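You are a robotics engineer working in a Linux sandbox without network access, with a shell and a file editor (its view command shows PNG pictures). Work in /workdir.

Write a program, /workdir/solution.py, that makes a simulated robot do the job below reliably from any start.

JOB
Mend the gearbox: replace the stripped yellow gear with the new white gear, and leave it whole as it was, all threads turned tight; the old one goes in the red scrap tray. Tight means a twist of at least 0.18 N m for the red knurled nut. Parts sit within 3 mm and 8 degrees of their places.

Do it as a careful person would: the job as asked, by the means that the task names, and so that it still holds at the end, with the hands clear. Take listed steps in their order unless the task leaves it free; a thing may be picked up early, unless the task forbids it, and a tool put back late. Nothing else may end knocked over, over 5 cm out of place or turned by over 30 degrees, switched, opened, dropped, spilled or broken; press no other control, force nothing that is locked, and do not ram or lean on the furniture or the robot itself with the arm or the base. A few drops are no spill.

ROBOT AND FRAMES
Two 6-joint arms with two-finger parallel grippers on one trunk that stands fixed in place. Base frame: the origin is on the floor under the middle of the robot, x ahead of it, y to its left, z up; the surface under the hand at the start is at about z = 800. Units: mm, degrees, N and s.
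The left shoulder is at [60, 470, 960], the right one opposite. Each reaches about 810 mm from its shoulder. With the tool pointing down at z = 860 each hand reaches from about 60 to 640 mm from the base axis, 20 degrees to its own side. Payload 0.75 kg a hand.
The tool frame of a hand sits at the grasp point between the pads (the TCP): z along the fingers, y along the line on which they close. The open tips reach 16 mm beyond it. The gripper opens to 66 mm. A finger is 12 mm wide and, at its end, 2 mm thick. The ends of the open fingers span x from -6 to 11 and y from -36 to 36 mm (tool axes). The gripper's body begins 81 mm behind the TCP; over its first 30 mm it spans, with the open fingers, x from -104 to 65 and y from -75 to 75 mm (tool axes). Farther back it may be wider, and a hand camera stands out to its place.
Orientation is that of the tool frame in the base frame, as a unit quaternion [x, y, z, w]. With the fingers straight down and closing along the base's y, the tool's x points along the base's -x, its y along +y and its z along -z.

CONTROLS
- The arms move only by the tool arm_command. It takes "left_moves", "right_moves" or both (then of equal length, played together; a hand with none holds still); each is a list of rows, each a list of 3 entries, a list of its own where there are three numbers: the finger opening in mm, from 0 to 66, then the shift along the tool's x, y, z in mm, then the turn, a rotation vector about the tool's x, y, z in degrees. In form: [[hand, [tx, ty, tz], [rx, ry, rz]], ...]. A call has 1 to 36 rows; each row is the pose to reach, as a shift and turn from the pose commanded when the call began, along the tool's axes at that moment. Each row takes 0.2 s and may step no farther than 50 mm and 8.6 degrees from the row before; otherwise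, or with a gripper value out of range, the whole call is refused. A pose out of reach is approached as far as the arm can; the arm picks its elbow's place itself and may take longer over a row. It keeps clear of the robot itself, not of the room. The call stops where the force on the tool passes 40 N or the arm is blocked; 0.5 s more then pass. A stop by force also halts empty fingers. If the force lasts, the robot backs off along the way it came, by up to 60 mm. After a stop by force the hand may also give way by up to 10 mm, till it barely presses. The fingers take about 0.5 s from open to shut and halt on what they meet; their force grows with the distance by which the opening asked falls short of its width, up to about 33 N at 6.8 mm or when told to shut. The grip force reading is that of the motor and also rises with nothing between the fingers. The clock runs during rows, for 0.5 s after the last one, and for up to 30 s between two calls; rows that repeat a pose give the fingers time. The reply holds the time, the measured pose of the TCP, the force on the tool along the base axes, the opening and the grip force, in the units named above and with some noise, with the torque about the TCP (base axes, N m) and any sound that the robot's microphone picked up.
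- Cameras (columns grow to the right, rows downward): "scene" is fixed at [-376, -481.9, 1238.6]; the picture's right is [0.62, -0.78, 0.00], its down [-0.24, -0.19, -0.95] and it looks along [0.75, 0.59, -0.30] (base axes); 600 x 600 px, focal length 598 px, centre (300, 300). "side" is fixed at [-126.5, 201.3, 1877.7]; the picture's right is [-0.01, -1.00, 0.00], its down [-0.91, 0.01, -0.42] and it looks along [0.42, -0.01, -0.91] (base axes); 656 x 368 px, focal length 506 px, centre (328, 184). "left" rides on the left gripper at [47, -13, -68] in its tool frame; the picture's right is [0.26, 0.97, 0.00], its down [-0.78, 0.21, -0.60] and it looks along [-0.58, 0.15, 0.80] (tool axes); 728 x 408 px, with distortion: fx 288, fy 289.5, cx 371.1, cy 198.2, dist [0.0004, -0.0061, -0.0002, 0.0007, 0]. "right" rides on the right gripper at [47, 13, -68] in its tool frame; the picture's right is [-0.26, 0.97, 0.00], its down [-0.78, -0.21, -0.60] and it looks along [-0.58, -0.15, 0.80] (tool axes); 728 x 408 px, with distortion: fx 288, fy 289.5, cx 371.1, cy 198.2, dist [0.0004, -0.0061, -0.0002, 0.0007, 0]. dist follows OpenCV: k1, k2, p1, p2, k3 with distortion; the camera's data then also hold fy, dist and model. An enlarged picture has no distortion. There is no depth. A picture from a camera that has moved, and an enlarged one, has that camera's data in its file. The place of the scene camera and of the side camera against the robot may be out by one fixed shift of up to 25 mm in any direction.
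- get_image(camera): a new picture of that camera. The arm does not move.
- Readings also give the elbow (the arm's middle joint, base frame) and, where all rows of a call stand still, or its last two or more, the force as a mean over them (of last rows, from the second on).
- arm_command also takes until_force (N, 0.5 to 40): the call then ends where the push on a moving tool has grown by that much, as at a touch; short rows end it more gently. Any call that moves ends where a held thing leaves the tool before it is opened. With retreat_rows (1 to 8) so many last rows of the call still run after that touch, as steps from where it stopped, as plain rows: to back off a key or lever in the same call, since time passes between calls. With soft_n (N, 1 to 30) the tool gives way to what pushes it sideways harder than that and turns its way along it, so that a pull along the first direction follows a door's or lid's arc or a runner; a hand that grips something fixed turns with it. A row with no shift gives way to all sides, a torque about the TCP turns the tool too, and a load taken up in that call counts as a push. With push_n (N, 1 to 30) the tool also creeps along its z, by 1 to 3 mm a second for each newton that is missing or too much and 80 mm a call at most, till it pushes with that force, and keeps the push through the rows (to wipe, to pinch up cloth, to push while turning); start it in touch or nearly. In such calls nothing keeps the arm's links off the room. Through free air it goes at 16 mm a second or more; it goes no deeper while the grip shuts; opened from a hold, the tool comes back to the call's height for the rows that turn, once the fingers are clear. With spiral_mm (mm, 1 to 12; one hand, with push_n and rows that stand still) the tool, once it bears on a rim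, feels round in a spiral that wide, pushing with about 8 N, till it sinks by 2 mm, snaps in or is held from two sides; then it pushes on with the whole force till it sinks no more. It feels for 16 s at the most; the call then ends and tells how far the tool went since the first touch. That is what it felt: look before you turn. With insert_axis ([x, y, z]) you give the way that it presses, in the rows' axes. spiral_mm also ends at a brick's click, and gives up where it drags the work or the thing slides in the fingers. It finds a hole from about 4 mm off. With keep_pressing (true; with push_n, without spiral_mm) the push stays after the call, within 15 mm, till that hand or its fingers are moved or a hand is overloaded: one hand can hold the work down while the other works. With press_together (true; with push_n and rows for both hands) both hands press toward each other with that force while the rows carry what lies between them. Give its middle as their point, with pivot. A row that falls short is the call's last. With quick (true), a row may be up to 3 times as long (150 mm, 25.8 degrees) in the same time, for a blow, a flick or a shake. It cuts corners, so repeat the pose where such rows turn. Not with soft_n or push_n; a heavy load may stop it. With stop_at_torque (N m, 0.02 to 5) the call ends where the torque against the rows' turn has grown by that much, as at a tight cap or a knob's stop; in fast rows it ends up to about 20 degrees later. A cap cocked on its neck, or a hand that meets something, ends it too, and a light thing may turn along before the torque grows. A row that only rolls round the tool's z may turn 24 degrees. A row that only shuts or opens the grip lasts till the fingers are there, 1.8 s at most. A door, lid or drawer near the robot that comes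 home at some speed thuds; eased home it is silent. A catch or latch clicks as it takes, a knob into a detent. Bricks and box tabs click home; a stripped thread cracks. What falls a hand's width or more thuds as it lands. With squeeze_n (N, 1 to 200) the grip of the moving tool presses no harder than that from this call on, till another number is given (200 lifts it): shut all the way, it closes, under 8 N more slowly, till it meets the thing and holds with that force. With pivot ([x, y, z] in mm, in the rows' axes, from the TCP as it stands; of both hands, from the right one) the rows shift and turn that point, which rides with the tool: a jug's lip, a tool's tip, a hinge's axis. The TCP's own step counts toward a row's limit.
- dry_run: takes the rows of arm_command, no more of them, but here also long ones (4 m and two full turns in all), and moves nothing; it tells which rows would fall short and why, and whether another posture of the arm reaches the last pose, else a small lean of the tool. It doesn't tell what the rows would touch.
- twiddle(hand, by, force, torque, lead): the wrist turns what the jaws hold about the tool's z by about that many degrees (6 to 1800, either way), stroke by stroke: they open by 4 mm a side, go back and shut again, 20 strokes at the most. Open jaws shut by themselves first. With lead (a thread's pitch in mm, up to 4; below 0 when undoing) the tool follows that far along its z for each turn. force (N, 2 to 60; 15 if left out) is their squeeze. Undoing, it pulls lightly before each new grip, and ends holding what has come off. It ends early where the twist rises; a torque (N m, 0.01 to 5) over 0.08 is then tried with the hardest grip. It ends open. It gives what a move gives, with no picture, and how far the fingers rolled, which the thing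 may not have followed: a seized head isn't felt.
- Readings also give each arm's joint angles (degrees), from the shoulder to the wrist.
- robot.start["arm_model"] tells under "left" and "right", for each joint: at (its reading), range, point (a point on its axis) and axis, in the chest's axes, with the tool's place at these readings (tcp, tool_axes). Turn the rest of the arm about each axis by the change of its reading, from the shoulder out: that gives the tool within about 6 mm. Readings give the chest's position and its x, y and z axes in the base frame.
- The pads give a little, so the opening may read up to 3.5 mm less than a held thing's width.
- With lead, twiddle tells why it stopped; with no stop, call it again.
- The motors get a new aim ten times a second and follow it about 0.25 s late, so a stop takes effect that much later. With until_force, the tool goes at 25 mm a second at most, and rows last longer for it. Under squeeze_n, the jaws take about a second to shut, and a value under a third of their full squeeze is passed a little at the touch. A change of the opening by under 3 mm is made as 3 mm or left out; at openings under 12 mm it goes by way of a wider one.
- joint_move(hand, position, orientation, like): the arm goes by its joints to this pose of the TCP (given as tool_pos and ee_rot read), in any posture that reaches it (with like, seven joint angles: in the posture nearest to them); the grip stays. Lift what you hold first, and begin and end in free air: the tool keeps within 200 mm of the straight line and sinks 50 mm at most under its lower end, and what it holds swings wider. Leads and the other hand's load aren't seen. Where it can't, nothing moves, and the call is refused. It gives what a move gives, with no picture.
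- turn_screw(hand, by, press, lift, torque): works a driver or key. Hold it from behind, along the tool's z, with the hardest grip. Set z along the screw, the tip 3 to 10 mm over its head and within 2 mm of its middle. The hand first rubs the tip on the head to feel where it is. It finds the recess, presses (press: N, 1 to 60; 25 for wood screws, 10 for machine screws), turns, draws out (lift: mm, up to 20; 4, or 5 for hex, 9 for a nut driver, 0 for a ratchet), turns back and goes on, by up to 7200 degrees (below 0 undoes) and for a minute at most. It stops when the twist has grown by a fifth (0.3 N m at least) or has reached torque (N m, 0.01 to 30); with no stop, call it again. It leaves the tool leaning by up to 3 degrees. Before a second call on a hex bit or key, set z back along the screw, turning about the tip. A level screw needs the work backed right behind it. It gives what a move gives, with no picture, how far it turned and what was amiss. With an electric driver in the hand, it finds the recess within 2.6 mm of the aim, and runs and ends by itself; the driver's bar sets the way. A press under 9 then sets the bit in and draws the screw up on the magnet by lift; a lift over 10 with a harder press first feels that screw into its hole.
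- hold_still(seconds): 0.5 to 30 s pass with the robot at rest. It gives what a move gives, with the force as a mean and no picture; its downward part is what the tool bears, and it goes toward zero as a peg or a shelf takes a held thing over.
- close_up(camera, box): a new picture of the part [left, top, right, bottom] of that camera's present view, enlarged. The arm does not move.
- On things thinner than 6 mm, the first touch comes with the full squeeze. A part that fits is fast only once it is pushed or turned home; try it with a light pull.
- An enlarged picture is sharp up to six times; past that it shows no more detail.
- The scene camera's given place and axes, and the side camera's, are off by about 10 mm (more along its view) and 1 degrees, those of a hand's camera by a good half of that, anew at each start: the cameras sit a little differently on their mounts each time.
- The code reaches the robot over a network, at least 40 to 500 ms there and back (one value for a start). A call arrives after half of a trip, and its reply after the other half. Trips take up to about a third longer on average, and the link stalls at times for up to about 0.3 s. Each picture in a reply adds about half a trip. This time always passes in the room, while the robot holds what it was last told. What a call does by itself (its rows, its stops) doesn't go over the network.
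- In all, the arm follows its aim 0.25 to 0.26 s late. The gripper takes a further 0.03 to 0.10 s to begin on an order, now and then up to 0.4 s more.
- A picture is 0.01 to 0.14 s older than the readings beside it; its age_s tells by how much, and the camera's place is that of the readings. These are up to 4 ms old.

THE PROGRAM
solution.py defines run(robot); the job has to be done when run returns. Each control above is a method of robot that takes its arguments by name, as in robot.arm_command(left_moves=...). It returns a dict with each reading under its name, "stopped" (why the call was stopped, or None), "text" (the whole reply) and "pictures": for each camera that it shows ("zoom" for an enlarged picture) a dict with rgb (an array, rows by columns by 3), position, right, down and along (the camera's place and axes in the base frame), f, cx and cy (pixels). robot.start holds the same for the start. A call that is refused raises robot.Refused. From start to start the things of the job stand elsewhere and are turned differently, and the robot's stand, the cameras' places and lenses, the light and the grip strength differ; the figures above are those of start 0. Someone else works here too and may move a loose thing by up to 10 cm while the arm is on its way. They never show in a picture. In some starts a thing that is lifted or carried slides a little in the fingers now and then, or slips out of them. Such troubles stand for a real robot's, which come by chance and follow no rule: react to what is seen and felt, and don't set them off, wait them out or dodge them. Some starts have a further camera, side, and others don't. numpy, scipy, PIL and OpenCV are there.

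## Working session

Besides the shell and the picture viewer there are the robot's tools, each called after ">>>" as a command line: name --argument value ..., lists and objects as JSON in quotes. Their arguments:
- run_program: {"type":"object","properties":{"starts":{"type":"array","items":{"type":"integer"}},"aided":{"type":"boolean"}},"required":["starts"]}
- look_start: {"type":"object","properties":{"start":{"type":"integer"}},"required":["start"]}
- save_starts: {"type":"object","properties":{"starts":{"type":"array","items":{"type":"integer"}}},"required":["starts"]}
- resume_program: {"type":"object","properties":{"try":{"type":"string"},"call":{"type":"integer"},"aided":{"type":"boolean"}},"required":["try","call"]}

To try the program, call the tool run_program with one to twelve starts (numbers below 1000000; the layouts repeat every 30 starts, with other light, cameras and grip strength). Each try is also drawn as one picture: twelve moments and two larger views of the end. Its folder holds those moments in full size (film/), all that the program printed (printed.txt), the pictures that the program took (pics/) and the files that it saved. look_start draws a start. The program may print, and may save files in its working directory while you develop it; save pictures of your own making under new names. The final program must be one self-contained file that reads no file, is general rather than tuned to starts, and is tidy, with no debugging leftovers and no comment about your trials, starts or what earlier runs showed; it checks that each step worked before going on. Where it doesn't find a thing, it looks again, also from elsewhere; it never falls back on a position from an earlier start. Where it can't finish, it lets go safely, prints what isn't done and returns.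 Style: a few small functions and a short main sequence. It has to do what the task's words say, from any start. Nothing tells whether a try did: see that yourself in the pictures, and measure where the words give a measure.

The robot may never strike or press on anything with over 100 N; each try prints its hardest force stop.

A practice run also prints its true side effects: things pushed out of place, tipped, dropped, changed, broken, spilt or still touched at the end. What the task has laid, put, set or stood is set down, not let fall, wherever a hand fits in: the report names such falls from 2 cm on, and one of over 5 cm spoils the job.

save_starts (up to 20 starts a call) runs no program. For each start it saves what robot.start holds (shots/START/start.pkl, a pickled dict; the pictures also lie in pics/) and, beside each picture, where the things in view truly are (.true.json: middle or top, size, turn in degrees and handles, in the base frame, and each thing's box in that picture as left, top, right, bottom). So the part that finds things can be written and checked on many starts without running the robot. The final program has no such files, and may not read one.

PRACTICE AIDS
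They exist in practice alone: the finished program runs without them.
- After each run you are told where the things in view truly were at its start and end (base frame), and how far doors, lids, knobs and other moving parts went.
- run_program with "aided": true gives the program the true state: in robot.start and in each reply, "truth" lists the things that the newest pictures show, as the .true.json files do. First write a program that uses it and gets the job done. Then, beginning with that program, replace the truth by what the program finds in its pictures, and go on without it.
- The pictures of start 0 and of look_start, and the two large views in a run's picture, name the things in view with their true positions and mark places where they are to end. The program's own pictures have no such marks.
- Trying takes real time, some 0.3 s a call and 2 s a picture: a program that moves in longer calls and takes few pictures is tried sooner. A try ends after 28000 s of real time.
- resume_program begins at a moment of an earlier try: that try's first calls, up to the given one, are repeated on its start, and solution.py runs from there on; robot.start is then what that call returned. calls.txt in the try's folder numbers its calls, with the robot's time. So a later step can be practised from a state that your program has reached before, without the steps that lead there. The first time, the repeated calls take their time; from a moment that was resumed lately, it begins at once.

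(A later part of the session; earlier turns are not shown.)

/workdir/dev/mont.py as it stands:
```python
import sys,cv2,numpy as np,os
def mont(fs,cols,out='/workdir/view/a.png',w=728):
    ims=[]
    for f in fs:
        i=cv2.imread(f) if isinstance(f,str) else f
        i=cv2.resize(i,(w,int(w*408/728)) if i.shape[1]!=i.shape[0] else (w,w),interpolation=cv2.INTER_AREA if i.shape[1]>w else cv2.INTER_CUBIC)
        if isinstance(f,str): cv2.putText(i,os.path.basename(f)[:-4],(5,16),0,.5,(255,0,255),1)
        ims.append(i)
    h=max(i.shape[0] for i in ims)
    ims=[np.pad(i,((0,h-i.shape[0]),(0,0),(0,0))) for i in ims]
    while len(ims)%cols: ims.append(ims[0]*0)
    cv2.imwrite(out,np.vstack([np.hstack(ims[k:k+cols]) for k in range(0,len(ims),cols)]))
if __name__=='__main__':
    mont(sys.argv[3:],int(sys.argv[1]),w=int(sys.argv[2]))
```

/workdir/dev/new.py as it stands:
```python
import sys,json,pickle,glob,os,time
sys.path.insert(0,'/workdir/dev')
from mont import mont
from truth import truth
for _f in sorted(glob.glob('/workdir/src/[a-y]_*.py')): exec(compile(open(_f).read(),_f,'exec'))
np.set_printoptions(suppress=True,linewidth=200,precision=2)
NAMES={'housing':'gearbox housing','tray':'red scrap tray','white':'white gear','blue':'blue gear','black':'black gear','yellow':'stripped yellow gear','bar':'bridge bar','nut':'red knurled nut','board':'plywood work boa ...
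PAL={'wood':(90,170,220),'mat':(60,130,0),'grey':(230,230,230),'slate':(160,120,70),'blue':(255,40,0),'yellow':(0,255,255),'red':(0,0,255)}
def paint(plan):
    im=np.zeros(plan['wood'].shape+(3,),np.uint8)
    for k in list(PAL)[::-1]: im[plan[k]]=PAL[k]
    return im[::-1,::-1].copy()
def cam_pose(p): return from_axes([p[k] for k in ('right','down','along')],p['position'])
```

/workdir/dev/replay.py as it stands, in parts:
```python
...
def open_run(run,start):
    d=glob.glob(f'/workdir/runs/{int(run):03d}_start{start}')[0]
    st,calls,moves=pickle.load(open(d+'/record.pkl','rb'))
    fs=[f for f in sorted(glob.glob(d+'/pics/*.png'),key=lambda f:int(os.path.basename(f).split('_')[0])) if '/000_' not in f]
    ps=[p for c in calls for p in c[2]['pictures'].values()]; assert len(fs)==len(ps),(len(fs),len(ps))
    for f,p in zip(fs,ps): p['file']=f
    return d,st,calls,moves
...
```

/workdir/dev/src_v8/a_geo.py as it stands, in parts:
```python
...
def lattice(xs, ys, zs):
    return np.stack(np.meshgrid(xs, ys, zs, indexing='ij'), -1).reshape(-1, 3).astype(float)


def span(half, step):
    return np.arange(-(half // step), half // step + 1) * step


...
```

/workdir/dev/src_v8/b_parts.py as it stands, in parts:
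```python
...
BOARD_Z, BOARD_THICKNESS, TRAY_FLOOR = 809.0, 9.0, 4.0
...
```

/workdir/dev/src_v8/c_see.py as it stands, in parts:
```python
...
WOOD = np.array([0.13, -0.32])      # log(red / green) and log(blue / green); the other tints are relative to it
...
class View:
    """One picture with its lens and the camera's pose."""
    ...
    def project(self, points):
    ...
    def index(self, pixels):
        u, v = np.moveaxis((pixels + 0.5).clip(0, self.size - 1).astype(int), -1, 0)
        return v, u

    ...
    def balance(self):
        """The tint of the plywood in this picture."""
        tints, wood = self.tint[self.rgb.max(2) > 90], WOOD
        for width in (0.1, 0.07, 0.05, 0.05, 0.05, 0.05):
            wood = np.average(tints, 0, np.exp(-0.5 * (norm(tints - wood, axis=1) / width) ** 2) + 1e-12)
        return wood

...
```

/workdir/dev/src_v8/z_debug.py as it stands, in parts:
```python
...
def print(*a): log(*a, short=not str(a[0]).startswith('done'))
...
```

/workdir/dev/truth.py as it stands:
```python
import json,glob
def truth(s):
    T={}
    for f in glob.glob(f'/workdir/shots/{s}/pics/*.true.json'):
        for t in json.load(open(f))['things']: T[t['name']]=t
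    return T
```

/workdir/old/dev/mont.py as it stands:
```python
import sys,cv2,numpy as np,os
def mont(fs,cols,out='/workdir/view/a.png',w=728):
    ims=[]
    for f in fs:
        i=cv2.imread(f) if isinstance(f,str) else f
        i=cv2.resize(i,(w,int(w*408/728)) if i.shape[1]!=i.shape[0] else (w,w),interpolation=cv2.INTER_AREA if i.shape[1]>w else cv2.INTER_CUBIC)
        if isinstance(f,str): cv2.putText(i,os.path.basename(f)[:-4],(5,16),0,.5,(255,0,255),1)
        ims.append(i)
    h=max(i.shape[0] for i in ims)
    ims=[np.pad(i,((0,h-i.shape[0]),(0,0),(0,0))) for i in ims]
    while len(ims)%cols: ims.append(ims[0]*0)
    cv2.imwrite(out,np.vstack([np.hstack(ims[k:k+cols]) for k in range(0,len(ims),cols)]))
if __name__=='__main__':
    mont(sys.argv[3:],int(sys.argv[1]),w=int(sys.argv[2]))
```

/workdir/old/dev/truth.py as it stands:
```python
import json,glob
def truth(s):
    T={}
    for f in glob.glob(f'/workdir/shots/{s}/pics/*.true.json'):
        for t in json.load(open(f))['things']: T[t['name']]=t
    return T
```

```bash
cd /workdir; sed -n 1,300p src/e_job.py
```

```text
# ---------------------------------------------------------------- the bench and finding things on it

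class Bench:
    """Where the things were last seen."""

    def __init__(self, robot):
        self.arms = [Arm(robot, 'left'), Arm(robot, 'right')]
        self.loose = {}
        self.mounted = {name: KINDS[name].seat for name in ('black', 'yellow', 'blue', 'bar', 'nut')}
        self.board, self.ends = None, []      # ends: how far the free mat goes on beyond the board, either way
        self.taken = []                       # spots that turned out not to be free

    def place(self, name):
        return self.loose['housing'] @ self.mounted[name] if name in self.mounted else self.loose[name]

    def put(self, name, place):
        """Note that a part is off its shaft, and where."""
        self.mounted.pop(name, None)
        self.loose[name] = place

    def mount(self, name, height=0.0):
        """Note that a part is on its shaft, and how high over its seat."""
        self.loose.pop(name, None)
        self.mounted[name] = up(height) @ KINDS[name].seat

    def height(self, name):
        return self.mounted[name][2, 3] - KINDS[name].seat[2, 3]

    def holder(self):
        return next((arm for arm in self.arms if arm.load), None)

    def call(self, arm):
        """Make room for an arm."""
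        for other in self.arms:
            if other is not arm:
                other.rest()
        return arm

    def gearbox(self):
        shape = Shape().add(KINDS['housing'].shape, np.eye(4))
        for name, place in self.mounted.items():
            part = KINDS[name].shape
            shape.add(part if name == 'bar' else Shape(*part.solids), place)
        return shape

    def obstacles(self, but):
        """Points on all that a hand or a part must keep clear of."""
        points = [apply(self.place(name), KINDS[name].shape.edges[::3, :3])
                  for name in [*self.loose, *self.mounted] if name != but]
        wall = lattice(self.ends, span(120, 15), np.arange(0, 280, 15))
        return np.concatenate(points + [apply(self.board, wall)])

    def within(self, place):
        """Whether a place lies in the stretch of the bench where the job is done."""
        x, y, _ = apply(inv(self.board), place[:3, 3])
        return self.ends[0] + 25 < x < self.ends[1] - 25 and -190 < y < 112

    def ground(self, place):
        """The height of the board or the mat under a place."""
        return BOARD_Z - BOARD_THICKNESS * (beyond(KINDS['board'], apply(inv(self.board), place[:3, 3])) > 0)


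def nearest_yaw(spot, kind, last):
    """A colour spot turned, as far as the thing's symmetry allows, like the thing's last place."""
    return spot @ spin(180 * round(wrap(yaw_of(last) - yaw_of(spot)) / 180) if not kind.pitch else yaw_of(last))


def fit_gearbox(bench, arm, view, guess, half):
    shifts = lattice(span(half, half / 8), span(half, half / 8), span(0.7 * half, 3))
    places, tilt = [guess @ spin(yaw) for yaw in span(half / 2, 2)], 1 if arm.levelled else 4
    return find([view], bench.gearbox(), places, shifts, (10, 10, 10, tilt, tilt, 4))


def sight_housing(bench, arm, view, guess):
    """Fit the gearbox near a guess and level the arm by it."""
    share, place = fit_gearbox(bench, arm, view, guess, 16)
    if share < 0.5:
        return False
    place = arm.level(place)
    bench.loose['housing'] = flat(*apply(place, (0, 0, 70))[:2], BOARD_Z, yaw_of(place))
    return True


def sight(bench, arm, view, name, near, radius):
    """Find a thing that stands within a radius of a place, by its colour and then by its edges."""
    kind = KINDS[name]
    for score, spot in colour_spots([view], kind, near[2, 3], near, radius):
        spot = nearest_yaw(spot, kind, near)
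        if name == 'housing':
            if sight_housing(bench, arm, view, facing_blue(view, spot) if 'blue' in bench.mounted else spot):
                return True
        elif name == 'tray':
            if score > 0.95:
                bench.loose[name] = spot
                return True
        else:
            share, place = measure(arm, view, kind, [spot], lattice(span(6, 1), span(6, 1), span(9, 3)), 2)
            if share > 0.5:
                bench.loose[name] = flat(*place[:3, 3], yaw_of(place))
                return True
    return False


def facing_blue(view, spot):
    """A colour spot of the housing, turned so that its x axis points to the blue gear."""
    blue = [view.colours(apply(spot, lattice(x + span(25, 2), span(30, 2), 58)))['blue'].sum() for x in (35, -35)]
    return spot @ spin(180 * (blue[1] > blue[0]))


def candidates(bench, name, views):
    """The places on the bench that look most like a thing in any of some views."""
    spots = [spot for view in views for spot in colour_spots([view], KINDS[name], BOARD_Z, bench.board, 600)]
    return sorted((spot for spot in spots if bench.within(spot[1])), key=lambda spot: -spot[0])


def look_at(bench, arm, name, spot):
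    """Have a closer look at a spot for a thing."""
    viewpoint = arm.facing(up(20) @ spot, 260 if name in ('housing', 'tray') else 200)
    return sight(bench, arm, arm.look(viewpoint), name, spot, 50)


def make_sure(bench, arm, name, views):
    """Go and look at what looks like a thing in some views."""
    return any(look_at(bench, arm, name, nearest_yaw(spot, KINDS[name], bench.loose.get(name, spot)))
               for _, spot in candidates(bench, name, views)[:2])


def hunt(bench, name, arms=None):
    """Look for a thing from more and more viewpoints."""
    last = bench.loose.get(name, bench.board)
    for arm in arms or [bench.holder()] * bool(bench.holder()) or sorted(bench.arms, key=lambda a: -a.slack(last @ DOWN)):
        viewpoints = [arm.facing(last, 300, yaw) for yaw in (0, -50 * arm.sign)]
        for viewpoint in viewpoints + [arm.overview(pitch, y) for y in (170, 20) for pitch in PITCHES]:
            if make_sure(bench, arm, name, [bench.call(arm).look(viewpoint)]):
                return
    raise Stuck(f'the {name} cannot be found')


def bare_stretch(board, views, way):
    """From where to where, along the board, the mat shows across its whole width beyond one of its ends."""
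    near = sorted(views, key=lambda view: norm(view.at[:3, 3] - apply(board, (300 * way, 0, 0))))[:3]
    xs = way * np.arange(260, 700, 5)
    lines = apply(board, lattice(xs, span(80, 5), -BOARD_THICKNESS)).reshape(len(xs), -1, 3)
    bare = np.any([view.colours(lines)['mat'] for view in near], 0).mean(1) > 0.85
    if not bare[:20].any():
        return 305 * way, 315 * way
    first = np.argmax(bare)
    return xs[first], xs[first + np.argmin(np.r_[bare[first:], False]) - 1]


def map_board(bench, views):
    """Find the board, and how far the mat is clear beyond each end."""
    boards = colour_spots(views, KINDS['board'], BOARD_Z, flat(350, 0, 0), 300)
    if not boards:
        raise Stuck('the board cannot be found')
    edges, ends = np.transpose([bare_stretch(boards[0][1], views, way) for way in (-1, 1)])
    bench.board, bench.ends = boards[0][1] @ pose((edges.mean(), 0, 0)), ends - edges.mean()


def align(bench, arm):
    """Correct the hand's yaw: seen from a second place, the housing has to stand where it stood."""
    first, start = bench.place('housing'), arm.tool
    if sight(bench, arm, arm.look(pose((0, 120 * arm.sign, 0)) @ start), 'housing', first, 30):
        way, off = gap_between(start, arm.tool)[:3], gap_between(first, bench.place('housing'))[:3]
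        arm.lean[2] += np.clip(np.degrees(np.cross(way, off)[2] / (way @ way)), -8, 8)
        bench.loose['housing'] = pose(start[:3, 3]) @ spin(arm.lean[2]) @ pose(-start[:3, 3]) @ first


def survey(bench):
    """Calibrate both arms and map the board with what stands on it."""
    views = []
    for arm in bench.arms:
        shots = [bench.call(arm).shot(arm.overview(pitch)) for pitch in PITCHES]
        arm.calibrate(shots)
        rough = views + [arm.view(shot) for shot in shots]
        map_board(bench, rough)
        if not make_sure(bench, arm, 'housing', rough):
            hunt(bench, 'housing', [arm])
        align(bench, arm)
        views += [arm.view(shot) for shot in shots]
    map_board(bench, views)
    for name in ('tray', 'white'):
        score, bench.loose[name] = (candidates(bench, name, views) or [(0, bench.board)])[0]
        if score < 1:
            hunt(bench, name)
    return True


# ---------------------------------------------------------------- choosing hands, grips and spots

Goal = namedtuple('Goal', 'what place')       # what: 'seat', 'tray' or 'ground'


def headroom(bench, name, place):
    """How far the hand must be able to lift a part from a place."""
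    above = (inv(bench.place('housing')) @ place)[:3, 3]
    return max(96 - above[2], 15) if norm(above[:2]) < 40 else 30


def best_turn(bench, arm, name, place, grip, obstacles):
    """The cost and the tool pose of the best way to hold a part at a place; a round part may be turned by whole teeth."""
    kind, best = KINDS[name], (np.inf, None)
    hand, lift = hand_shape(kind.width + 19), up(headroom(bench, name, place))
    for yaw in range(0, 360, 30) if kind.pitch else (0,):
        tool = place @ spin(yaw) @ grip
        slack, roll = arm.slack(lift @ tool), abs(wrap(yaw_of(tool @ DOWN) - arm.heading(tool)))
        room = hand.clearance(apply(inv(tool), obstacles)) if 1 < slack < 350 and roll < 165 else 0
        if room > 5:
            cost = 100 / (room - 3) + 40 / min(slack, 40) + tilt_of(tool @ DOWN) / 4 + (roll / 100) ** 2
            best = min(best, (cost, tool), key=lambda b: b[0])
    return best


def ways_to_hold(bench, name, place, obstacles):
    """Cost, arm, grip and tool pose for each arm and grip that can have a part at a place."""
    ways = [(*best_turn(bench, arm, name, place, grip, obstacles), arm, grip)
            for arm in bench.arms for grip in KINDS[name].grips]
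    return [way for way in ways if way[0] < np.inf]


def ways_to_start(bench, name, obstacles):
    arm = bench.holder()
    return [(0, arm.tool, arm, inv(arm.held))] if arm else ways_to_hold(bench, name, bench.place(name), obstacles)


def route(bench, name, ways, place, obstacles):
    """The cheapest of some ways to hold a part that also serves at another place: cost, tool pose and arm."""
    routes = [(cost + best_turn(bench, arm, name, place, grip, obstacles)[0], tool, arm) for cost, tool, arm, grip in ways]
    return min(routes, key=lambda r: r[0], default=(np.inf, None, None))


def free_spots(bench, name, obstacles):
    """Places where a part would lie flat and apart, each with a cost; the roomy ones near the housing come first."""
    kind, spots, obstacles = KINDS[name], [], np.r_[obstacles, [bench.place('tray')[:3, 3]]]
    for yaw in (0,) if kind.pitch else (0, 90, 180, 270):
        along, across, _ = np.abs(apply(spin(yaw), kind.size))
        for x, y, _ in lattice(np.arange(bench.ends[0] + SWEEP, bench.ends[1] - SWEEP, 12), span(84 - across, 12), 0):
            spot = bench.board @ flat(x, y, 0, yaw)
            spot[2, 3] = bench.ground(spot)
            room = beyond(kind, apply(inv(spot), obstacles)).min()
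            if room > 12 and abs(abs(x) - 300) > along + 14 and all(norm(gap_between(spot, m)) > 20 for m in bench.taken):
                spots.append((norm(spot[:2, 3] - bench.place('housing')[:2, 3]) / 60 + 8 * (room < 24), spot))
    return sorted(spots, key=lambda spot: spot[0])


def ground_goal(bench, name, onward=None):
    """A good spot to put a part on; with `onward`, one from which a hand can take it on to there."""
    obstacles = bench.obstacles(name)
    starts = ways_to_start(bench, name, obstacles)
    ends = ways_to_hold(bench, name, onward, obstacles) if onward is not None else []
    best, tried = (np.inf, None), 0
    for cost, spot in free_spots(bench, name, obstacles):
        if tried > 60 or cost > best[0]:
            break
        cost += route(bench, name, starts, spot, obstacles)[0]
        if onward is not None and cost < np.inf:
            cost += route(bench, name, ends, spot, obstacles)[0]
        best, tried = min(best, (cost, spot), key=lambda b: b[0]), tried + (cost < np.inf)
    if best[1] is None:
        raise Stuck(f'no hand can bring the {name} to a free spot')
    return Goal('ground', best[1])


# ---------------------------------------------------------------- handling parts

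def lookout(arm, tool):
    """A pose over a tool pose from which the camera sees what lies under it; a held bar is turned across."""
    across = np.copysign(90, wrap(yaw_of(tool @ DOWN) - arm.heading(tool))) if arm.load == 'bar' else 0
    return flat(*tool[:2, 3], TRAVEL_Z, -across) @ pose(turn=turn_of(tool))


def check_housing(bench, arm, tool, leeway):
    """Look down on the gearbox from over a tool pose and measure it anew; too far off, it asks for a new plan."""
    view = arm.look(lookout(arm, tool))
    last = bench.place('housing')
    if not (sight_housing(bench, arm, view, last) or sight(bench, arm, view, 'housing', last, 130)):
        raise Missing('housing')
    if norm(gap_between(last, bench.place('housing'))) > leeway:
        raise Missing()
    return arm.view(view.shot)


def check_mounted(bench, arm, name, tool):
    """Measure how high over its seat a part sits on its shaft, from a second side if need be."""
    kind = KINDS[name]
    shifts = lattice(span(2, 1), span(2, 1), np.arange(-2, kind.tips[0] - kind.seat[2, 3] + 3, 1.5))
    for yaw in (0, 90):
        view = check_housing(bench, arm, tool @ spin(yaw), 25)
        seat = bench.place('housing') @ kind.seat
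        share, place = measure(arm, view, kind, [seat], shifts, 2)
        off = gap_between(seat, place)
        if share > 0.45 and norm(off[:2]) < 3:
            if abs(off[2] - bench.height(name)) > 2.5:
                bench.mount(name, off[2])
            arm.travel(lookout(arm, tool))
            return off[2]
    bench.put(name, flat(*seat[:2, 3], BOARD_Z, yaw_of(seat)))
    raise Missing(name)
```

```bash
cd /workdir; sed -n 300,600p src/e_job.py; cat src/z_debug.py dev/zz_drop.py
```

```text
    raise Missing(name)


def reach_round(bench, arm, name, tool):
    """Bring the open fingers round a part, looking on the way; `tool` is the grip on it where it was last seen."""
    grip = inv(bench.place(name)) @ tool
    arm.opening = KINDS[name].width + 19
    if name in bench.mounted:
        check_mounted(bench, arm, name, tool)
    else:
        for z in (TRAVEL_Z, tool[2, 3] + 35):
            last = bench.place(name)
            if not sight(bench, arm, arm.look(up(z - (last @ grip)[2, 3]) @ last @ grip), name, last, 130):
                raise Missing(name)
            if norm(gap_between(last, bench.place(name))) > 25:
                raise Missing()
    tool = bench.place(name) @ grip
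    arm.settle(arm.within_reach(up(min(20, headroom(bench, name, bench.place(name)))) @ tool), 2.5, 2)
    arm.settle(tool, 1.3)


def take(bench, arm, name, tool):
    """Grip a part and lift it clear."""
    reach_round(bench, bench.call(arm), name, tool)
    place = bench.place(name)
    arm.grip(0)
    if abs(arm.width - KINDS[name].width) > 4:
        arm.grip(KINDS[name].width + 19)
        raise Missing()
    arm.hold(name, place)
    bench.put(name, place)
    clear = up(headroom(bench, name, place)) @ arm.tool
    arm.move(clear, 5, free=False)
    arm.settle(clear, 2.5, 2)


def holding_pose(bench, arm, place):
    tool = best_turn(bench, arm, arm.load, place, inv(arm.held), bench.obstacles(arm.load))[1]
    if tool is None:
        raise Missing()
    return tool


def rests_on(view, kind, place, goal, inner, outer):
    """Whether a band round a part's footprint shows the tray's floor, or bare board or mat, as its goal asks."""
    spots = lattice(span(100, 3), span(100, 3), 0)
    out = beyond(kind, spots)
    seen = {k: v.sum() for k, v in view.colours(apply(place, spots[(out > inner) & (out < outer)])).items()}
    colour = 'red' if goal.what == 'tray' else 'wood' if goal.place[2, 3] > BOARD_Z - BOARD_THICKNESS / 2 else 'mat'
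    return seen[colour] >= 0.85 * sum(seen.values())


def set_down(bench, arm, goal):
    """Put the held part on the board, the mat or the tray's floor, and see that it lies there."""
    name, kind = arm.load, KINDS[arm.load]
    tool = holding_pose(bench, arm, goal.place)
    places = [pose(shift) @ tool @ arm.held for shift in sorted(lattice(span(10, 5), span(10, 5), 0), key=norm)]
    view = arm.look(lookout(arm, tool))
    place = next((place for place in places if rests_on(view, kind, place, goal, -99, 8)), None)
    if place is None:
        bench.taken.append(goal.place)
        raise Missing('tray' if goal.what == 'tray' else None)
    tool = place @ inv(arm.held)
    arm.travel(up(28) @ tool)
    arm.move(up(-4) @ tool, 4, free=False)
    bench.put(name, up(goal.place[2, 3] - (arm.tool @ arm.held)[2, 3]) @ arm.release())
    arm.move(up(35) @ arm.tool, 8)
    view = arm.look()
    if not sight(bench, arm, view, name, bench.place(name), 40):
        raise Missing(name)
    if goal.what == 'tray' and not rests_on(view.block(bench.place(name), kind.shape.solids), kind, place, goal, 5, 14):
        raise Missing('tray')


def feel_past(arm, mark, push):
    """Lower the held part past a pose on its shaft, aiming `push` mm under it and feeling round where it touches."""
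    bias = np.zeros(2)
    for k in range(12):
        probe = bias + (k > 3) * 0.3 * k * np.array([np.cos(2.4 * k), np.sin(2.4 * k)])
        arm.move(pose((*probe, -push)) @ mark @ inv(arm.held), 1.5, free=False)
        off = gap_between(mark, arm.tool @ arm.held)
        if off[2] < 0:
            return True
        bias = (bias - 0.5 * (off[:2] - probe + bias)).clip(-4, 4)
    return False


def slip_on(bench, arm, goal):
    """Put the held part over its shaft, down to its seat or its thread; if it won't go, put it down for a new grip."""
    name, kind = arm.load, KINDS[arm.load]
    tool = holding_pose(bench, arm, goal.place)
    turn = inv(goal.place) @ tool @ arm.held
    check_housing(bench, arm, tool, 9)
    seat, tips = bench.place('housing') @ kind.seat @ turn, np.subtract(kind.tips, kind.seat[2, 3])
    over, lowest = up(tips[0]) @ seat @ inv(arm.held), NUT_RISE * (name == 'nut')
    marks = [(max(tip - 2, lowest + 2), 2.5) for tip in tips] + [(z, 5) for z in np.arange(tips[-1] - 13, 12, -10)]
    arm.travel(up(12) @ over)
    arm.settle(up(4) @ over, 1.2)
    if not all(feel_past(arm, up(z) @ seat, push) for z, push in marks):
        arm.move(up(12) @ over, 4, free=False)
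        set_down(bench, arm, ground_goal(bench, name, goal.place))
        raise Missing()
    off = gap_between(seat, arm.tool @ arm.held)
    arm.move(pose((*off[:2] / 2, lowest - 3)) @ seat @ inv(arm.held), 4, free=False)
    arm.release()
    bench.mount(name, lowest)
    arm.move(up(headroom(bench, name, seat)) @ arm.tool, 8)
    if check_mounted(bench, arm, name, tool) > lowest + (1.7 if name == 'nut' else 2.5):
        raise Missing()


def goal_of(bench, name, what):
    if what == 'seat':
        return Goal(what, bench.place('housing') @ KINDS[name].seat)
    return Goal(what, up(TRAY_FLOOR) @ bench.place('tray')) if what == 'tray' else ground_goal(bench, name)


def carry(bench, name, what):
    """Carry a part to its goal, or else to a spot from which the other hand can; tells whether it is there."""
    goal, obstacles = goal_of(bench, name, what), bench.obstacles(name)
    starts = ways_to_start(bench, name, obstacles)
    if route(bench, name, starts, goal.place, obstacles)[0] == np.inf:
        goal = ground_goal(bench, name, goal.place)
    _, tool, arm = route(bench, name, starts, goal.place, obstacles)
    if not arm.load:
        take(bench, arm, name, tool)
    if goal.what == 'tray' and not look_at(bench, arm, 'tray', bench.place('tray')):
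        raise Missing('tray')
    put_down = slip_on if goal.what == 'seat' else set_down
    put_down(bench, arm, goal if goal.what == 'ground' else goal_of(bench, name, what))
    return goal.what == what


def persist(bench, attempt, *args):
    """Repeat an attempt till it works, looking for whatever goes missing or slips from the fingers."""
    for _ in range(12):
        try:
            if attempt(bench, *args):
                return
        except Missing as missing:
            name, place = missing.name, missing.place
            if place is not None and norm(gap_between(goal_of(bench, name, 'seat').place, place)[:2]) < 5:
                bench.mount(name)
            elif name:
                if place is not None:
                    bench.put(name, flat(*place[:2, 3], BOARD_Z, yaw_of(place)))
                hunt(bench, name)
    raise Stuck('it does not work, try after try')


# ---------------------------------------------------------------- the nut

NUT, NUT_GRIP = KINDS['nut'], grips(22, pad=0)[0]
STROKE = 290.0
TIGHT = 0.24        # N m: the twist asked for, with a margin for the reading's noise


def nut_pose(bench, arm, yaw):
    """The tool's pose on the nut: upright, or leaning a little where the arm is at full stretch."""
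    tool = flat(*bench.place('nut')[:3, 3], yaw) @ NUT_GRIP
    lean = np.clip(np.degrees((5 - arm.slack(tool)) / WRIST), 0, 4)
    return pose(tool[:3, 3], apply(spin(arm.heading(tool)), (0, -lean, 0))) @ pose(turn=turn_of(tool))


def hand_on_nut(bench):
    """Bring open fingers round the nut, closing across the bar; returns their arm."""
    arm = max(bench.arms, key=lambda arm: arm.slack(bench.place('nut') @ NUT_GRIP))
    heading = arm.heading(bench.place('nut') @ NUT_GRIP)
    yaw = heading + wrap(yaw_of(bench.place('housing')) - heading, 180)
    if arm.slack(nut_pose(bench, arm, yaw)) < 0:
        raise Stuck('no hand reaches the nut')
    arm.opening = 40
    check_mounted(bench, bench.call(arm), 'nut', nut_pose(bench, arm, yaw))
    for height in (12, 2):
        arm.move(up(height) @ nut_pose(bench, arm, yaw), 8)
    return arm


def grip_nut(bench, arm, roll):
    """Open, roll the wrist to an angle, centre the fingers on the nut as the camera shows it, and shut them."""
    arm.grip(40)
    if not arm.roll(roll - arm.q[5], stop_at_torque=0.25):
        raise Missing()
    last = bench.place('nut')
    share, place = measure(arm, arm.look(), NUT, [last], lattice(span(7, 1), span(7, 1), span(3, 1.5)), 2)
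    if share < 0.45:
        raise Missing()
    bench.loose['housing'] = pose(gap_between(last, place)[:3] * [1, 1, 0]) @ bench.place('housing')
    arm.settle(nut_pose(bench, arm, yaw_of(arm.tool @ DOWN)), 1.2)
    arm.grip(0)
    if abs(arm.width - NUT.width) > 2:
        arm.grip(40)
        raise Missing()


def turn_nut(bench, arm, angle, step, **options):
    """Turn the nut with a new grip, keeping count of its height; tells whether it turned all the way."""
    grip_nut(bench, arm, -np.sign(angle) * STROKE / 2 - 15)
    before = arm.q[5]
    done = arm.roll(angle, step, **options)
    bench.mount('nut', np.clip(bench.height('nut') + (before - arm.q[5]) / 360 * NUT_LEAD, 0, NUT_RISE))
    return done


def lift_nut(bench, arm):
    """Lift the gripped nut a little, and keep it if the gearbox stays behind."""
    start, place = arm.tool, bench.place('nut')
    arm.hold('nut', place)
    bench.put('nut', place)
    arm.move(up(8) @ start, 2, free=False)
    view = arm.look()
    share, housing = fit_gearbox(bench, arm, view, bench.place('housing'), 12)
    if share > 0.5 and gap_between(housing @ NUT.seat, arm.tool @ arm.held)[2] > NUT_RISE + 3:
        return True
    arm.move(start, 2, free=False)
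    arm.release()
    bench.mount('nut', NUT_RISE - 0.4 * NUT_LEAD)
    return False


def unscrew(bench):
    """Break the nut loose and run it off; the last stroke spans the thread's end and keeps its grip."""
    if 'nut' not in bench.mounted:
        return True
    arm = hand_on_nut(bench)
    angle = max(NUT_RISE - bench.height('nut'), 0) / NUT_LEAD * 360 + STROKE / 2 - 25
    count = int(np.ceil(angle / STROKE))
    turn_nut(bench, arm, -25, 5)
    if all(turn_nut(bench, arm, -angle / count, 23, stop_at_torque=0.17) for _ in range(count)):
        return lift_nut(bench, arm)
    arm.grip(40)
    return False


def tighten(bench):
    """Run the nut down till it bears, then turn on in small steps; tells whether it is down and tight."""
    if 'nut' not in bench.mounted:
        persist(bench, carry, 'nut', 'seat')
    arm = hand_on_nut(bench)
    friction, best = np.mean(list(arm.twists(3))), [0, 0]
    count = int(bench.height('nut') / NUT_LEAD * 360 / STROKE + 4)
    if not all(turn_nut(bench, arm, STROKE, 9, stop_at_torque=0.12) for _ in range(count)):
        for twist in arm.twists(9):
            best = sorted(best + [twist - friction])[1:]
            if np.mean(best) > TIGHT + 0.06:
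                break
    arm.grip(45)
    return np.mean(best) > TIGHT and check_mounted(bench, arm, 'nut', arm.tool) < 1.7


# ---------------------------------------------------------------- the job

def let_go(bench):
    """Set down what is still held and take the hands away."""
    for action in (lambda: bench.holder() and persist(bench, carry, bench.holder().load, 'ground'),
                   *[arm.rest for arm in bench.arms]):
        try:
            action()
        except (Stuck, Missing, bench.arms[0].robot.Refused) as error:
            print('could not clear away:', error)


def run(robot):
    bench = Bench(robot)
    steps = [('find the parts', survey), ('undo the nut', unscrew),
             ('put the nut aside', carry, 'nut', 'ground'), ('put the bar aside', carry, 'bar', 'ground'),
             ('put the blue gear aside', carry, 'blue', 'ground'), ('scrap the yellow gear', carry, 'yellow', 'tray'),
             ('fit the white gear', carry, 'white', 'seat'), ('refit the blue gear', carry, 'blue', 'seat'),
             ('refit the bar', carry, 'bar', 'seat'), ('put the nut on', carry, 'nut', 'seat'), ('tighten the nut', tighten)]
    for k, (text, *step) in enumerate(steps):
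        try:
            persist(bench, *step)
            print('done:', text)
        except (Stuck, robot.Refused) as error:
            print(f'stopped: {error}. Not done:', '; '.join(text for text, *_ in steps[k:]))
            break
    let_go(bench)


# ---------------------------------------------------------------- DEBUG (dev builds only)
import pickle, time, traceback
np.set_printoptions(suppress=True, precision=1, linewidth=220)
TRUE_NAMES = {'housing':'gearbox housing','tray':'red scrap tray','white':'white gear','blue':'blue gear','black':'black gear','yellow':'stripped yellow gear','bar':'bridge bar','nut':'red knurled nut'}
DBG = {'calls': [], 'truth': {}, 'depth': 0, 'bench': None, 'hook': None}
def P(m): return '(%.1f %.1f %.1f y%.1f t%.1f)' % (*m[:3, 3], yaw_of(m), min(tilt_of(m), 180 - tilt_of(m)))
import builtins
def log(*a, short=False):
    line = ' '.join(str(x) for x in ('%3d' % len(DBG['calls']), ' ' * DBG['depth'], *a))
    if DBG['hook']: return DBG.get('quiet') or builtins.print(line)
    open('log.txt', 'a').write(line + '\n')
    if short: builtins.print(line[:110])
def print(*a): log(*a, short=not str(a[0]).startswith('done'))
def true_of(name):
    t = DBG['truth'].get(TRUE_NAMES.get(name))
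    return '' if not t else 'T(%d %d %d y%d t%d @%d)' % (*t['centre'][:2], t['foot_top_z'][0], t['yaw'], t['tilt'], t['call'])
class Recorder:
    def __init__(self, robot):
        self.robot, self.start, self.Refused = robot, robot.start, robot.Refused
    def __getattr__(self, name):
        def call(**kw):
            r = getattr(self.robot, name)(**kw)
            DBG['calls'].append((name, kw, {**r, 'pictures': {c: {k: v for k, v in p.items() if k != 'rgb'} for c, p in (r.get('pictures') or {}).items()}}))
            DBG['last'] = r
            for t in r.get('truth') or []: DBG['truth'][t['name']] = {**t, 'call': len(DBG['calls'])}
            if r.get('stopped'): log('STOPPED', str(r['stopped'])[:150], short='torque grew' not in str(r['stopped']))
            return r
        return call
def traced(owner, name, before=None, after=None):
    f = owner[name] if isinstance(owner, dict) else getattr(owner, name)
    def g(*a, **k):
        if before: log(name, before(*a, **k)); DBG['depth'] += 1
        try: r = f(*a, **k)
        except Missing as e:
            if before: log('MISSING', e.name, [(x.name, x.lineno) for x in traceback.extract_tb(e.__traceback__) if x.name != 'g'][-2:], short=True)
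            raise
        finally: DBG['depth'] -= bool(before)
        if after: log(name, '->', after(r, *a, **k))
        return r
    owner.__setitem__(name, g) if isinstance(owner, dict) else setattr(owner, name, g)
G = globals()
def name_of(shape): return next((n for n, k in KINDS.items() if k.shape is shape and n not in ('black', 'yellow')), 'box')
def _found(r, views, shape, places, *a, **k):
    if DBG['hook']: DBG['hook'](views, shape, r)
    return '%s %.2f %s d%s' % (name_of(shape), r[0], P(r[1]), gap_between(places[len(places) // 2], r[1])[:3])
def force(arm):
    r = next(c[2] for c in DBG['calls'][::-1] if c[0] == 'arm_command')
    return 'F%s M%.2f w%.1f' % (np.array(r[arm.side + '_wrist_force']), arm.twist, arm.width)
traced(G, 'find', after=_found)
_spots = colour_spots
def colour_spots(views, kind, z, near=None, radius=0):
    r = _spots(views, kind, z, near, radius)
    if radius != 600: log('spots', kind.colour, *['%.2f%s' % (s, np.int32([*m[:2, 3], yaw_of(m)])) for s, m in r])
    return r
traced(G, 'candidates', after=lambda r, b, name, v: name + ' ' + ' '.join('%.2f%s' % (s, np.int32([*m[:2, 3], yaw_of(m)])) for s, m in r[:5]))
traced(G, 'hunt', lambda b, name, *a: name, lambda r, b, name, *a: P(b.place(name)) + true_of(name))
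traced(G, 'survey', after=lambda r, b: 'board %s ends %s' % (P(b.board), b.ends) + ''.join(' %s %s%s' % (n, P(m), true_of(n)) for n, m in b.loose.items()))
traced(G, 'take', lambda b, arm, name, tool: '%s %s tool %s %s' % (name, arm.side, P(tool), true_of(name)), lambda r, b, arm, name, tool: force(arm))
traced(G, 'reach_round', after=lambda r, b, arm, name, tool: 'part %s tool %s %s' % (P(b.place(name)), P(arm.tool), true_of(name)))
traced(G, 'set_down', lambda b, arm, goal: '%s %s %s' % (arm.load, goal.what, P(goal.place)))
traced(G, 'slip_on', lambda b, arm, goal: arm.load)
traced(G, 'check_mounted', after=lambda r, b, arm, name, tool: '%s %.1f %s %s' % (name, r, true_of(name), true_of('housing')))
traced(G, 'feel_past', lambda arm, seat, tip: DBG.update(seat=seat) or 'off %s' % gap_between(seat, arm.tool @ arm.held), lambda r, *a: DBG.update(seat=None) or r)
traced(Arm, 'level', after=lambda r, arm, h: '%s lean %s rise %.1f' % (arm.side, arm.lean, arm.rise))
traced(G, 'grip_nut', after=lambda r, b, arm, roll: 'nut %s off %s %s' % (P(b.place('nut')), gap_between(b.place('nut') @ NUT_GRIP, arm.tool)[:3], true_of('nut')))
traced(G, 'lift_nut', lambda b, arm: true_of('nut'), lambda r, b, arm: '%s %s %s' % (r, true_of('nut'), true_of('housing')))
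traced(G, 'align', after=lambda r, b, arm: '%s yaw %.1f housing %s %s' % (arm.side, arm.lean[2], P(b.place('housing')), true_of('housing')))
traced(G, 'look_at', after=lambda r, b, arm, name, spot: '%s %s %s %s' % (name, r, P(b.loose.get(name, spot)), true_of(name)))
traced(G, 'tighten', lambda b: '', lambda r, b: r)
traced(G, 'unscrew', lambda b: '', lambda r, b: r)
traced(Arm, 'release', after=lambda r, arm: P(r))
_move, _roll, _look = Arm.move, Arm.roll, Arm.look
def move(arm, goal, step=25.0, free=True):
    q0 = arm.q.copy(); p = arm.path_to(goal, step)[0]; r = _move(arm, goal, step, free); e = gap_between(arm.tool, goal)
    DBG.setdefault('moves', []).append((arm.side, q0, p[-2], p[-1], arm.q.copy(), arm.droop.copy(), len(p), free, e))
    if DBG.get('seat') is not None: log('touch', gap_between(DBG['seat'], arm.tool @ arm.held), force(arm))
    elif not free or norm(e[:3]) > 10: log('move err', -e, force(arm), 'slack %.0f' % arm.slack(goal))
    return r
def roll(arm, angle, step=23.0, **o):
    r = _roll(arm, angle, step, **o)
    if angle == 4: log('twist %.2f j5 %.1f w%.1f' % (arm.twist, arm.q[5], arm.width))
    if arm.opening == 0 and abs(angle) > 5: log('roll %.0f j5 %.1f' % (angle, arm.q[5]), P(arm.tool), force(arm))
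    return r
def look(arm, *a):
    h = arm.held; r = _look(arm, *a)
    if arm.load: log('held', arm.load, P(arm.held), 'change', gap_between(h, arm.held))
    return r
Arm.move, Arm.roll, Arm.look = move, roll, look
_run = run
def run(robot):
    t0 = time.time()
    try: _run(Recorder(robot))
    finally:
        print('calls', len(DBG['calls']), 'pictures', sum(c[0] != 'arm_command' for c in DBG['calls']), 'real %.0f s' % (time.time() - t0), 'cpu %.0f' % time.process_time())
        if not DBG['hook']: pickle.dump(({k: v for k, v in robot.start.items() if k != 'pictures'}, DBG['calls'], DBG.get('moves')), open('record.pkl', 'wb'))


# ---------------------------------------------------------------- DEV: let parts fall on purpose
_command, _hold = Arm.command, Arm.hold
DROP = {'rng': None, 'rows': None, 'n': 0}
def hold(arm, name, place):
    _hold(arm, name, place)
    if DROP['rng'] is None: DROP['rng'] = np.random.default_rng(int(abs(sum(arm.robot.start['left_tool_pos']) * 977 + sum(arm.robot.start['right_tool_pos']) * 131)))
    rng = DROP['rng']
    DROP['rows'] = int(rng.uniform(10, 50)) if rng.random() < 0.4 and DROP['n'] < 3 else None
def command(arm, rows, aim, **o):
    if arm.load and DROP['rows'] is not None and not DBG['hook']:
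        if DROP['rows'] < len(rows) - 3:
            j, DROP['rows'] = max(DROP['rows'], 0), None; DROP['n'] += 1
            rows = rows[:j] + [[KINDS[arm.load].width + 12, *r[1:]] for r in rows[j:j + 3]]
            _command(arm, rows + rows[-1:], arm.q.copy()); arm.aim = arm.q.copy()
            log('DROP', arm.load, P(arm.tool @ arm.held), short=True)
            rows, aim = [[0, [0, 0, 0], [0, 0, 0]]] * 3, arm.aim
        else: DROP['rows'] -= len(rows)
    return _command(arm, rows, aim, **o)
Arm.command, Arm.hold = command, hold
```

```bash
cd /workdir; export OMP_NUM_THREADS=1; cat dev/pic.py; cat dev/replay.py; ls runs | tail -20; python3 dev/pic.py 026 65 19 23 26 27
```

```text
# pic.py RUN START calls... : show recorded pictures of those calls
from replay import *
d,s0,calls,moves=open_run(*sys.argv[1:3]); ims=[]
for k in map(int,sys.argv[3:]):
    for p in calls[k-1][2]['pictures'].values():
        im=cv2.imread(p['file']); cv2.putText(im,str(k),(5,400),0,.6,(0,255,255),2); ims.append(im)
mont(ims,2)
"""replay.py RUN START [calls to draw...] : re-run the current src on a recorded run"""
from new import *
import new
def open_run(run,start):
    d=glob.glob(f'/workdir/runs/{int(run):03d}_start{start}')[0]
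    st,calls,moves=pickle.load(open(d+'/record.pkl','rb'))
    fs=[f for f in sorted(glob.glob(d+'/pics/*.png'),key=lambda f:int(os.path.basename(f).split('_')[0])) if '/000_' not in f]
    ps=[p for c in calls for p in c[2]['pictures'].values()]; assert len(fs)==len(ps),(len(fs),len(ps))
    for f,p in zip(fs,ps): p['file']=f
    return d,st,calls,moves
class Fake:
    class Refused(Exception): pass
    def __init__(s,run,start,upto=9999):
        s.d,s.start,s.calls,_=open_run(run,start); s.k=0; s.upto=upto
    def __getattr__(s,name):
        def call(**kw):
            if s.k>=min(len(s.calls),s.upto) or s.calls[s.k][0]!=name: raise EOFError('diverged at %d'%s.k)
            r=s.calls[s.k][2]; s.k+=1
            for c,p in r['pictures'].items():
                p['rgb']=cv2.imread(p['file'])[...,::-1].copy()
            return r
        return call
def overlay(view,shape,place,s=1):
    im=(view.shot.picture['rgb'] if hasattr(view,'shot') else np.uint8(view.rgb))[...,::-1].copy(); im[view.clear==0]=im[view.clear==0]*.6+40
    im=cv2.resize(im,None,fx=s,fy=s,interpolation=cv2.INTER_CUBIC)
    p,px,n=view.edges(shape,place)
    if len(p):
        g,st=view.match(px,n,1.5)
        for u,gg,ss in zip(px,g,st): cv2.circle(im,tuple(np.round(((u+.5)*s-.5)*8).astype(int).tolist()),7,(0,255,0) if abs(gg)<1 and ss>.065 else (255,0,255),-1,cv2.LINE_AA,3)
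    return im
def replay(run,start,hook=None,upto=9999,quiet=False,src='/workdir/src'):
    G=dict()
    for f in sorted(glob.glob(src+'/*.py')): exec(compile(open(f).read(),f,'exec'),G)
    fake=Fake(run,start,upto); G['DBG']['hook']=lambda *a:hook and hook(fake.k,G,*a)
    G['DBG']['quiet']=quiet
    try: G['run'](fake)
    except EOFError as e: print(e)
    return G
if __name__=='__main__':
    want=[int(a) for a in sys.argv[3:]]; ims=[]
    def hook(k,G,views,shape,r):
        if k in want:
            for v in views:
                im=overlay(v,shape,r[1]); cv2.putText(im,'%d %.2f'%(k,r[0]),(5,400),0,.6,(0,255,255),2); ims.append(im)
    replay(sys.argv[1],sys.argv[2],hook,max(want) if want else 9999,quiet=bool(want))
    if ims: mont(ims,2)
025_start41
025_start42
025_start44
025_start50
025_start52
025_start54
025_start55
025_start59
026_start55
026_start60
026_start62
026_start65
026_start66
026_start68
026_start69
026_start71
026_start74
026_start76
026_start78
026_start83
```

View /workdir/view/a.png

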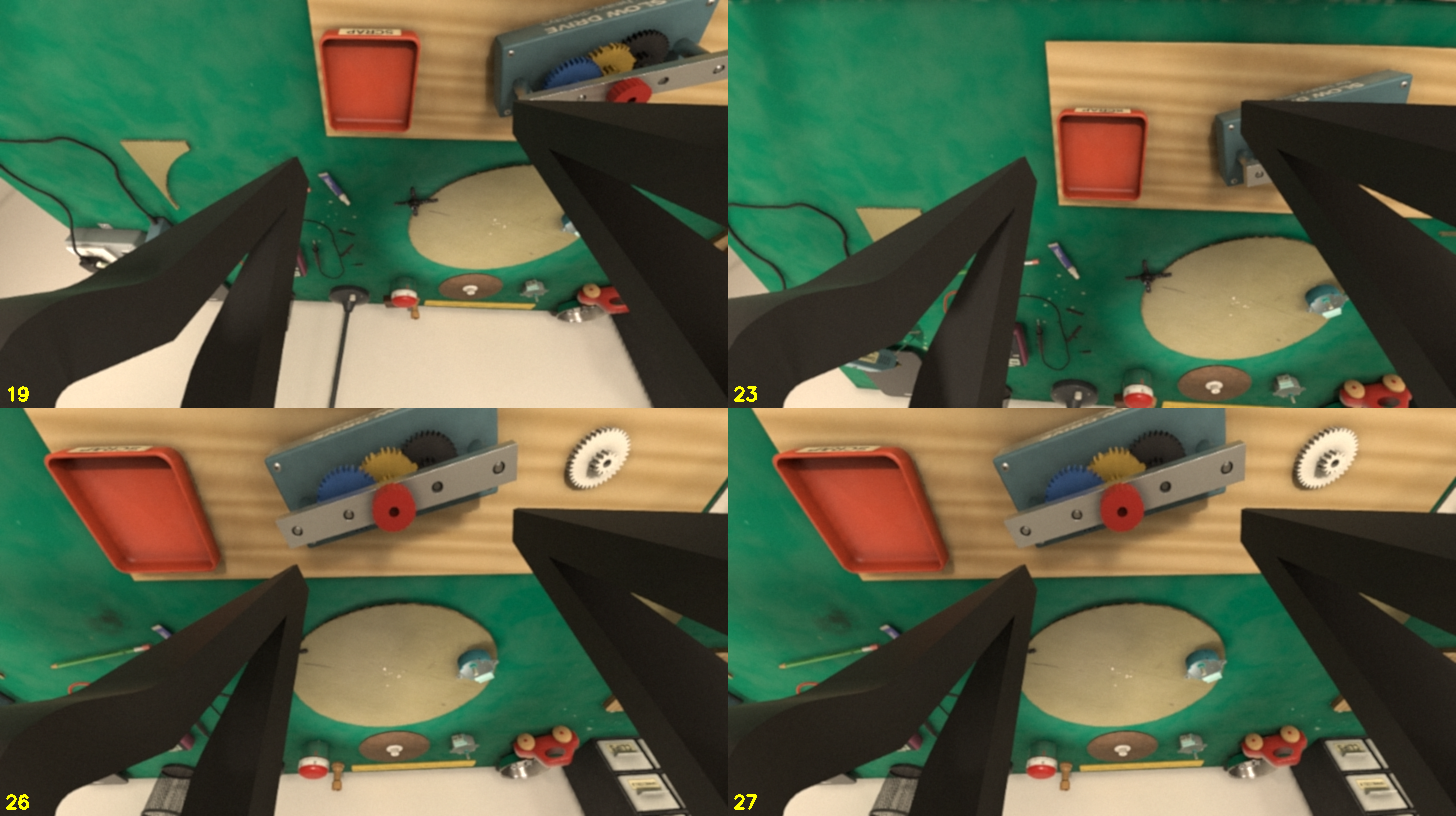

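```bash
cd /workdir; export OMP_NUM_THREADS=1; cat dev/new.py; cat > dev/w1.py <<'E'
from replay import *
import sys
for run,start in [a.split(':') for a in sys.argv[1:]]:
    d,s0,calls,moves=open_run(run,start)
    seen={'left':0,'right':0}
    for k,c in enumerate(calls[:40]):
        if c[0]=='get_image':
            side=c[1]['camera']
            if seen[side]>=4: continue
            seen[side]+=1
            p=c[2]['pictures'][side]; p['rgb']=cv2.imread(p['file'])[...,::-1].copy()
            v=View(p,np.eye(4))
            print(start,side,k+1,v.balance().round(2))
E
python3 dev/w1.py 26:65 26:62
```

```text
import sys,json,pickle,glob,os,time
sys.path.insert(0,'/workdir/dev')
from mont import mont
from truth import truth
for _f in sorted(glob.glob('/workdir/src/[a-y]_*.py')): exec(compile(open(_f).read(),_f,'exec'))
np.set_printoptions(suppress=True,linewidth=200,precision=2)
NAMES={'housing':'gearbox housing','tray':'red scrap tray','white':'white gear','blue':'blue gear','black':'black gear','yellow':'stripped yellow gear','bar':'bridge bar','nut':'red knurled nut','board':'plywood work board'}
PAL={'wood':(90,170,220),'mat':(60,130,0),'grey':(230,230,230),'slate':(160,120,70),'blue':(255,40,0),'yellow':(0,255,255),'red':(0,0,255)}
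def paint(plan):
    im=np.zeros(plan['wood'].shape+(3,),np.uint8)
    for k in list(PAL)[::-1]: im[plan[k]]=PAL[k]
    return im[::-1,::-1].copy()
def cam_pose(p): return from_axes([p[k] for k in ('right','down','along')],p['position'])
65 left 5 [ 0.16 -0.39]
65 left 7 [ 0.16 -0.38]
65 left 9 [ 0.16 -0.39]
65 left 12 [ 0.16 -0.39]
65 right 19 [ 0.09 -0.16]
65 right 21 [ 0.09 -0.16]
65 right 23 [ 0.19 -0.4 ]
65 right 26 [ 0.22 -0.42]
62 left 4 [ 0.1  -0.29]
62 left 6 [ 0.11 -0.3 ]
62 left 8 [ 0.09 -0.29]
62 left 11 [ 0.09 -0.29]
62 right 18 [ 0.11 -0.31]
62 right 20 [ 0.08 -0.3 ]
62 right 22 [ 0.11 -0.31]
62 right 25 [ 0.11 -0.31]
```

```bash
cd /workdir; export OMP_NUM_THREADS=1; cat > dev/w2.py <<'E'
from replay import *
import sys
def mode(t,w0=WOOD,ws=(0.1,0.07,0.05,0.05,0.05,0.05)):
    w=w0
    for width in ws: w=np.average(t,0,np.exp(-0.5*(norm(t-w,axis=1)/width)**2)+1e-12)
    return w
rows=[]
for d in sorted(glob.glob('/workdir/runs/0[12]*_start*')):
    run,start=os.path.basename(d).split('_start')
    if int(run)<18: continue
    try: d,s0,calls,moves=open_run(run,start)
    except Exception as e: continue
    seen={'left':[],'right':[]}
    for k,c in enumerate(calls[:45]):
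        if c[0]=='get_image' and len(seen[c[1]['camera']])<4:
            side=c[1]['camera']; p=c[2]['pictures'][side]; p['rgb']=cv2.imread(p['file'])[...,::-1].copy()
            seen[side].append(View(p,cam_pose(p)))
    for side,vs in seen.items():
        if len(vs)<4: continue
        pts=lattice(np.arange(270,430,4),span(250,4),BOARD_Z)
        def tints(v):
            at=v.index(v.project(pts)); return v.tint[at][(v.clear[at]>0)&(v.rgb[at].max(1)>90)]
        ref=mode(tints(vs[3])); new=mode(np.concatenate([tints(v) for v in vs[:3]])); one=mode(tints(vs[0])); old=vs[0].balance()
        rows.append(np.r_[int(run),int(start),side=='left',ref,new-ref,one-ref,old-ref,len(tints(vs[0]))])
rows=np.array(rows); print(len(rows)); print('ref',rows[:,3:5].min(0),rows[:,3:5].max(0),rows[:,3:5].mean(0),rows[:,3:5].std(0))
for name,c in (('new',5),('one',7),('old',9)): print(name,rows[:,c:c+2].mean(0),rows[:,c:c+2].std(0),np.abs(rows[:,c:c+2]).max(0))
print(rows[np.argsort(-norm(rows[:,9:11],axis=1))[:6]]); print(rows[:,-1].min())
E
python3 dev/w2.py
```

```text
140
ref [ 0.04 -0.42] [ 0.24 -0.24] [ 0.14 -0.33] [0.03 0.03]
new [-0. -0.] [0.   0.01] [0.01 0.01]
one [-0. -0.] [0.   0.01] [0.01 0.02]
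old [-0.01  0.  ] [0.01 0.02] [0.14 0.27]
[[  26.     65.      0.      0.23   -0.42    0.01   -0.01    0.01   -0.01   -0.14    0.27 2986.  ]
 [  22.      5.      0.      0.16   -0.35    0.     -0.      0.     -0.     -0.02    0.02 2824.  ]
 [  21.      5.      0.      0.16   -0.34    0.     -0.01    0.     -0.01   -0.02    0.02 2766.  ]
 [  21.     13.      0.      0.17   -0.36   -0.01    0.01   -0.01    0.01   -0.01    0.02 4348.  ]
 [  24.     13.      0.      0.17   -0.36   -0.01    0.01   -0.01    0.01   -0.01    0.02 4358.  ]
 [  23.     29.      0.      0.12   -0.25    0.      0.     -0.01    0.01   -0.02    0.01 3546.  ]]
1948.0
```

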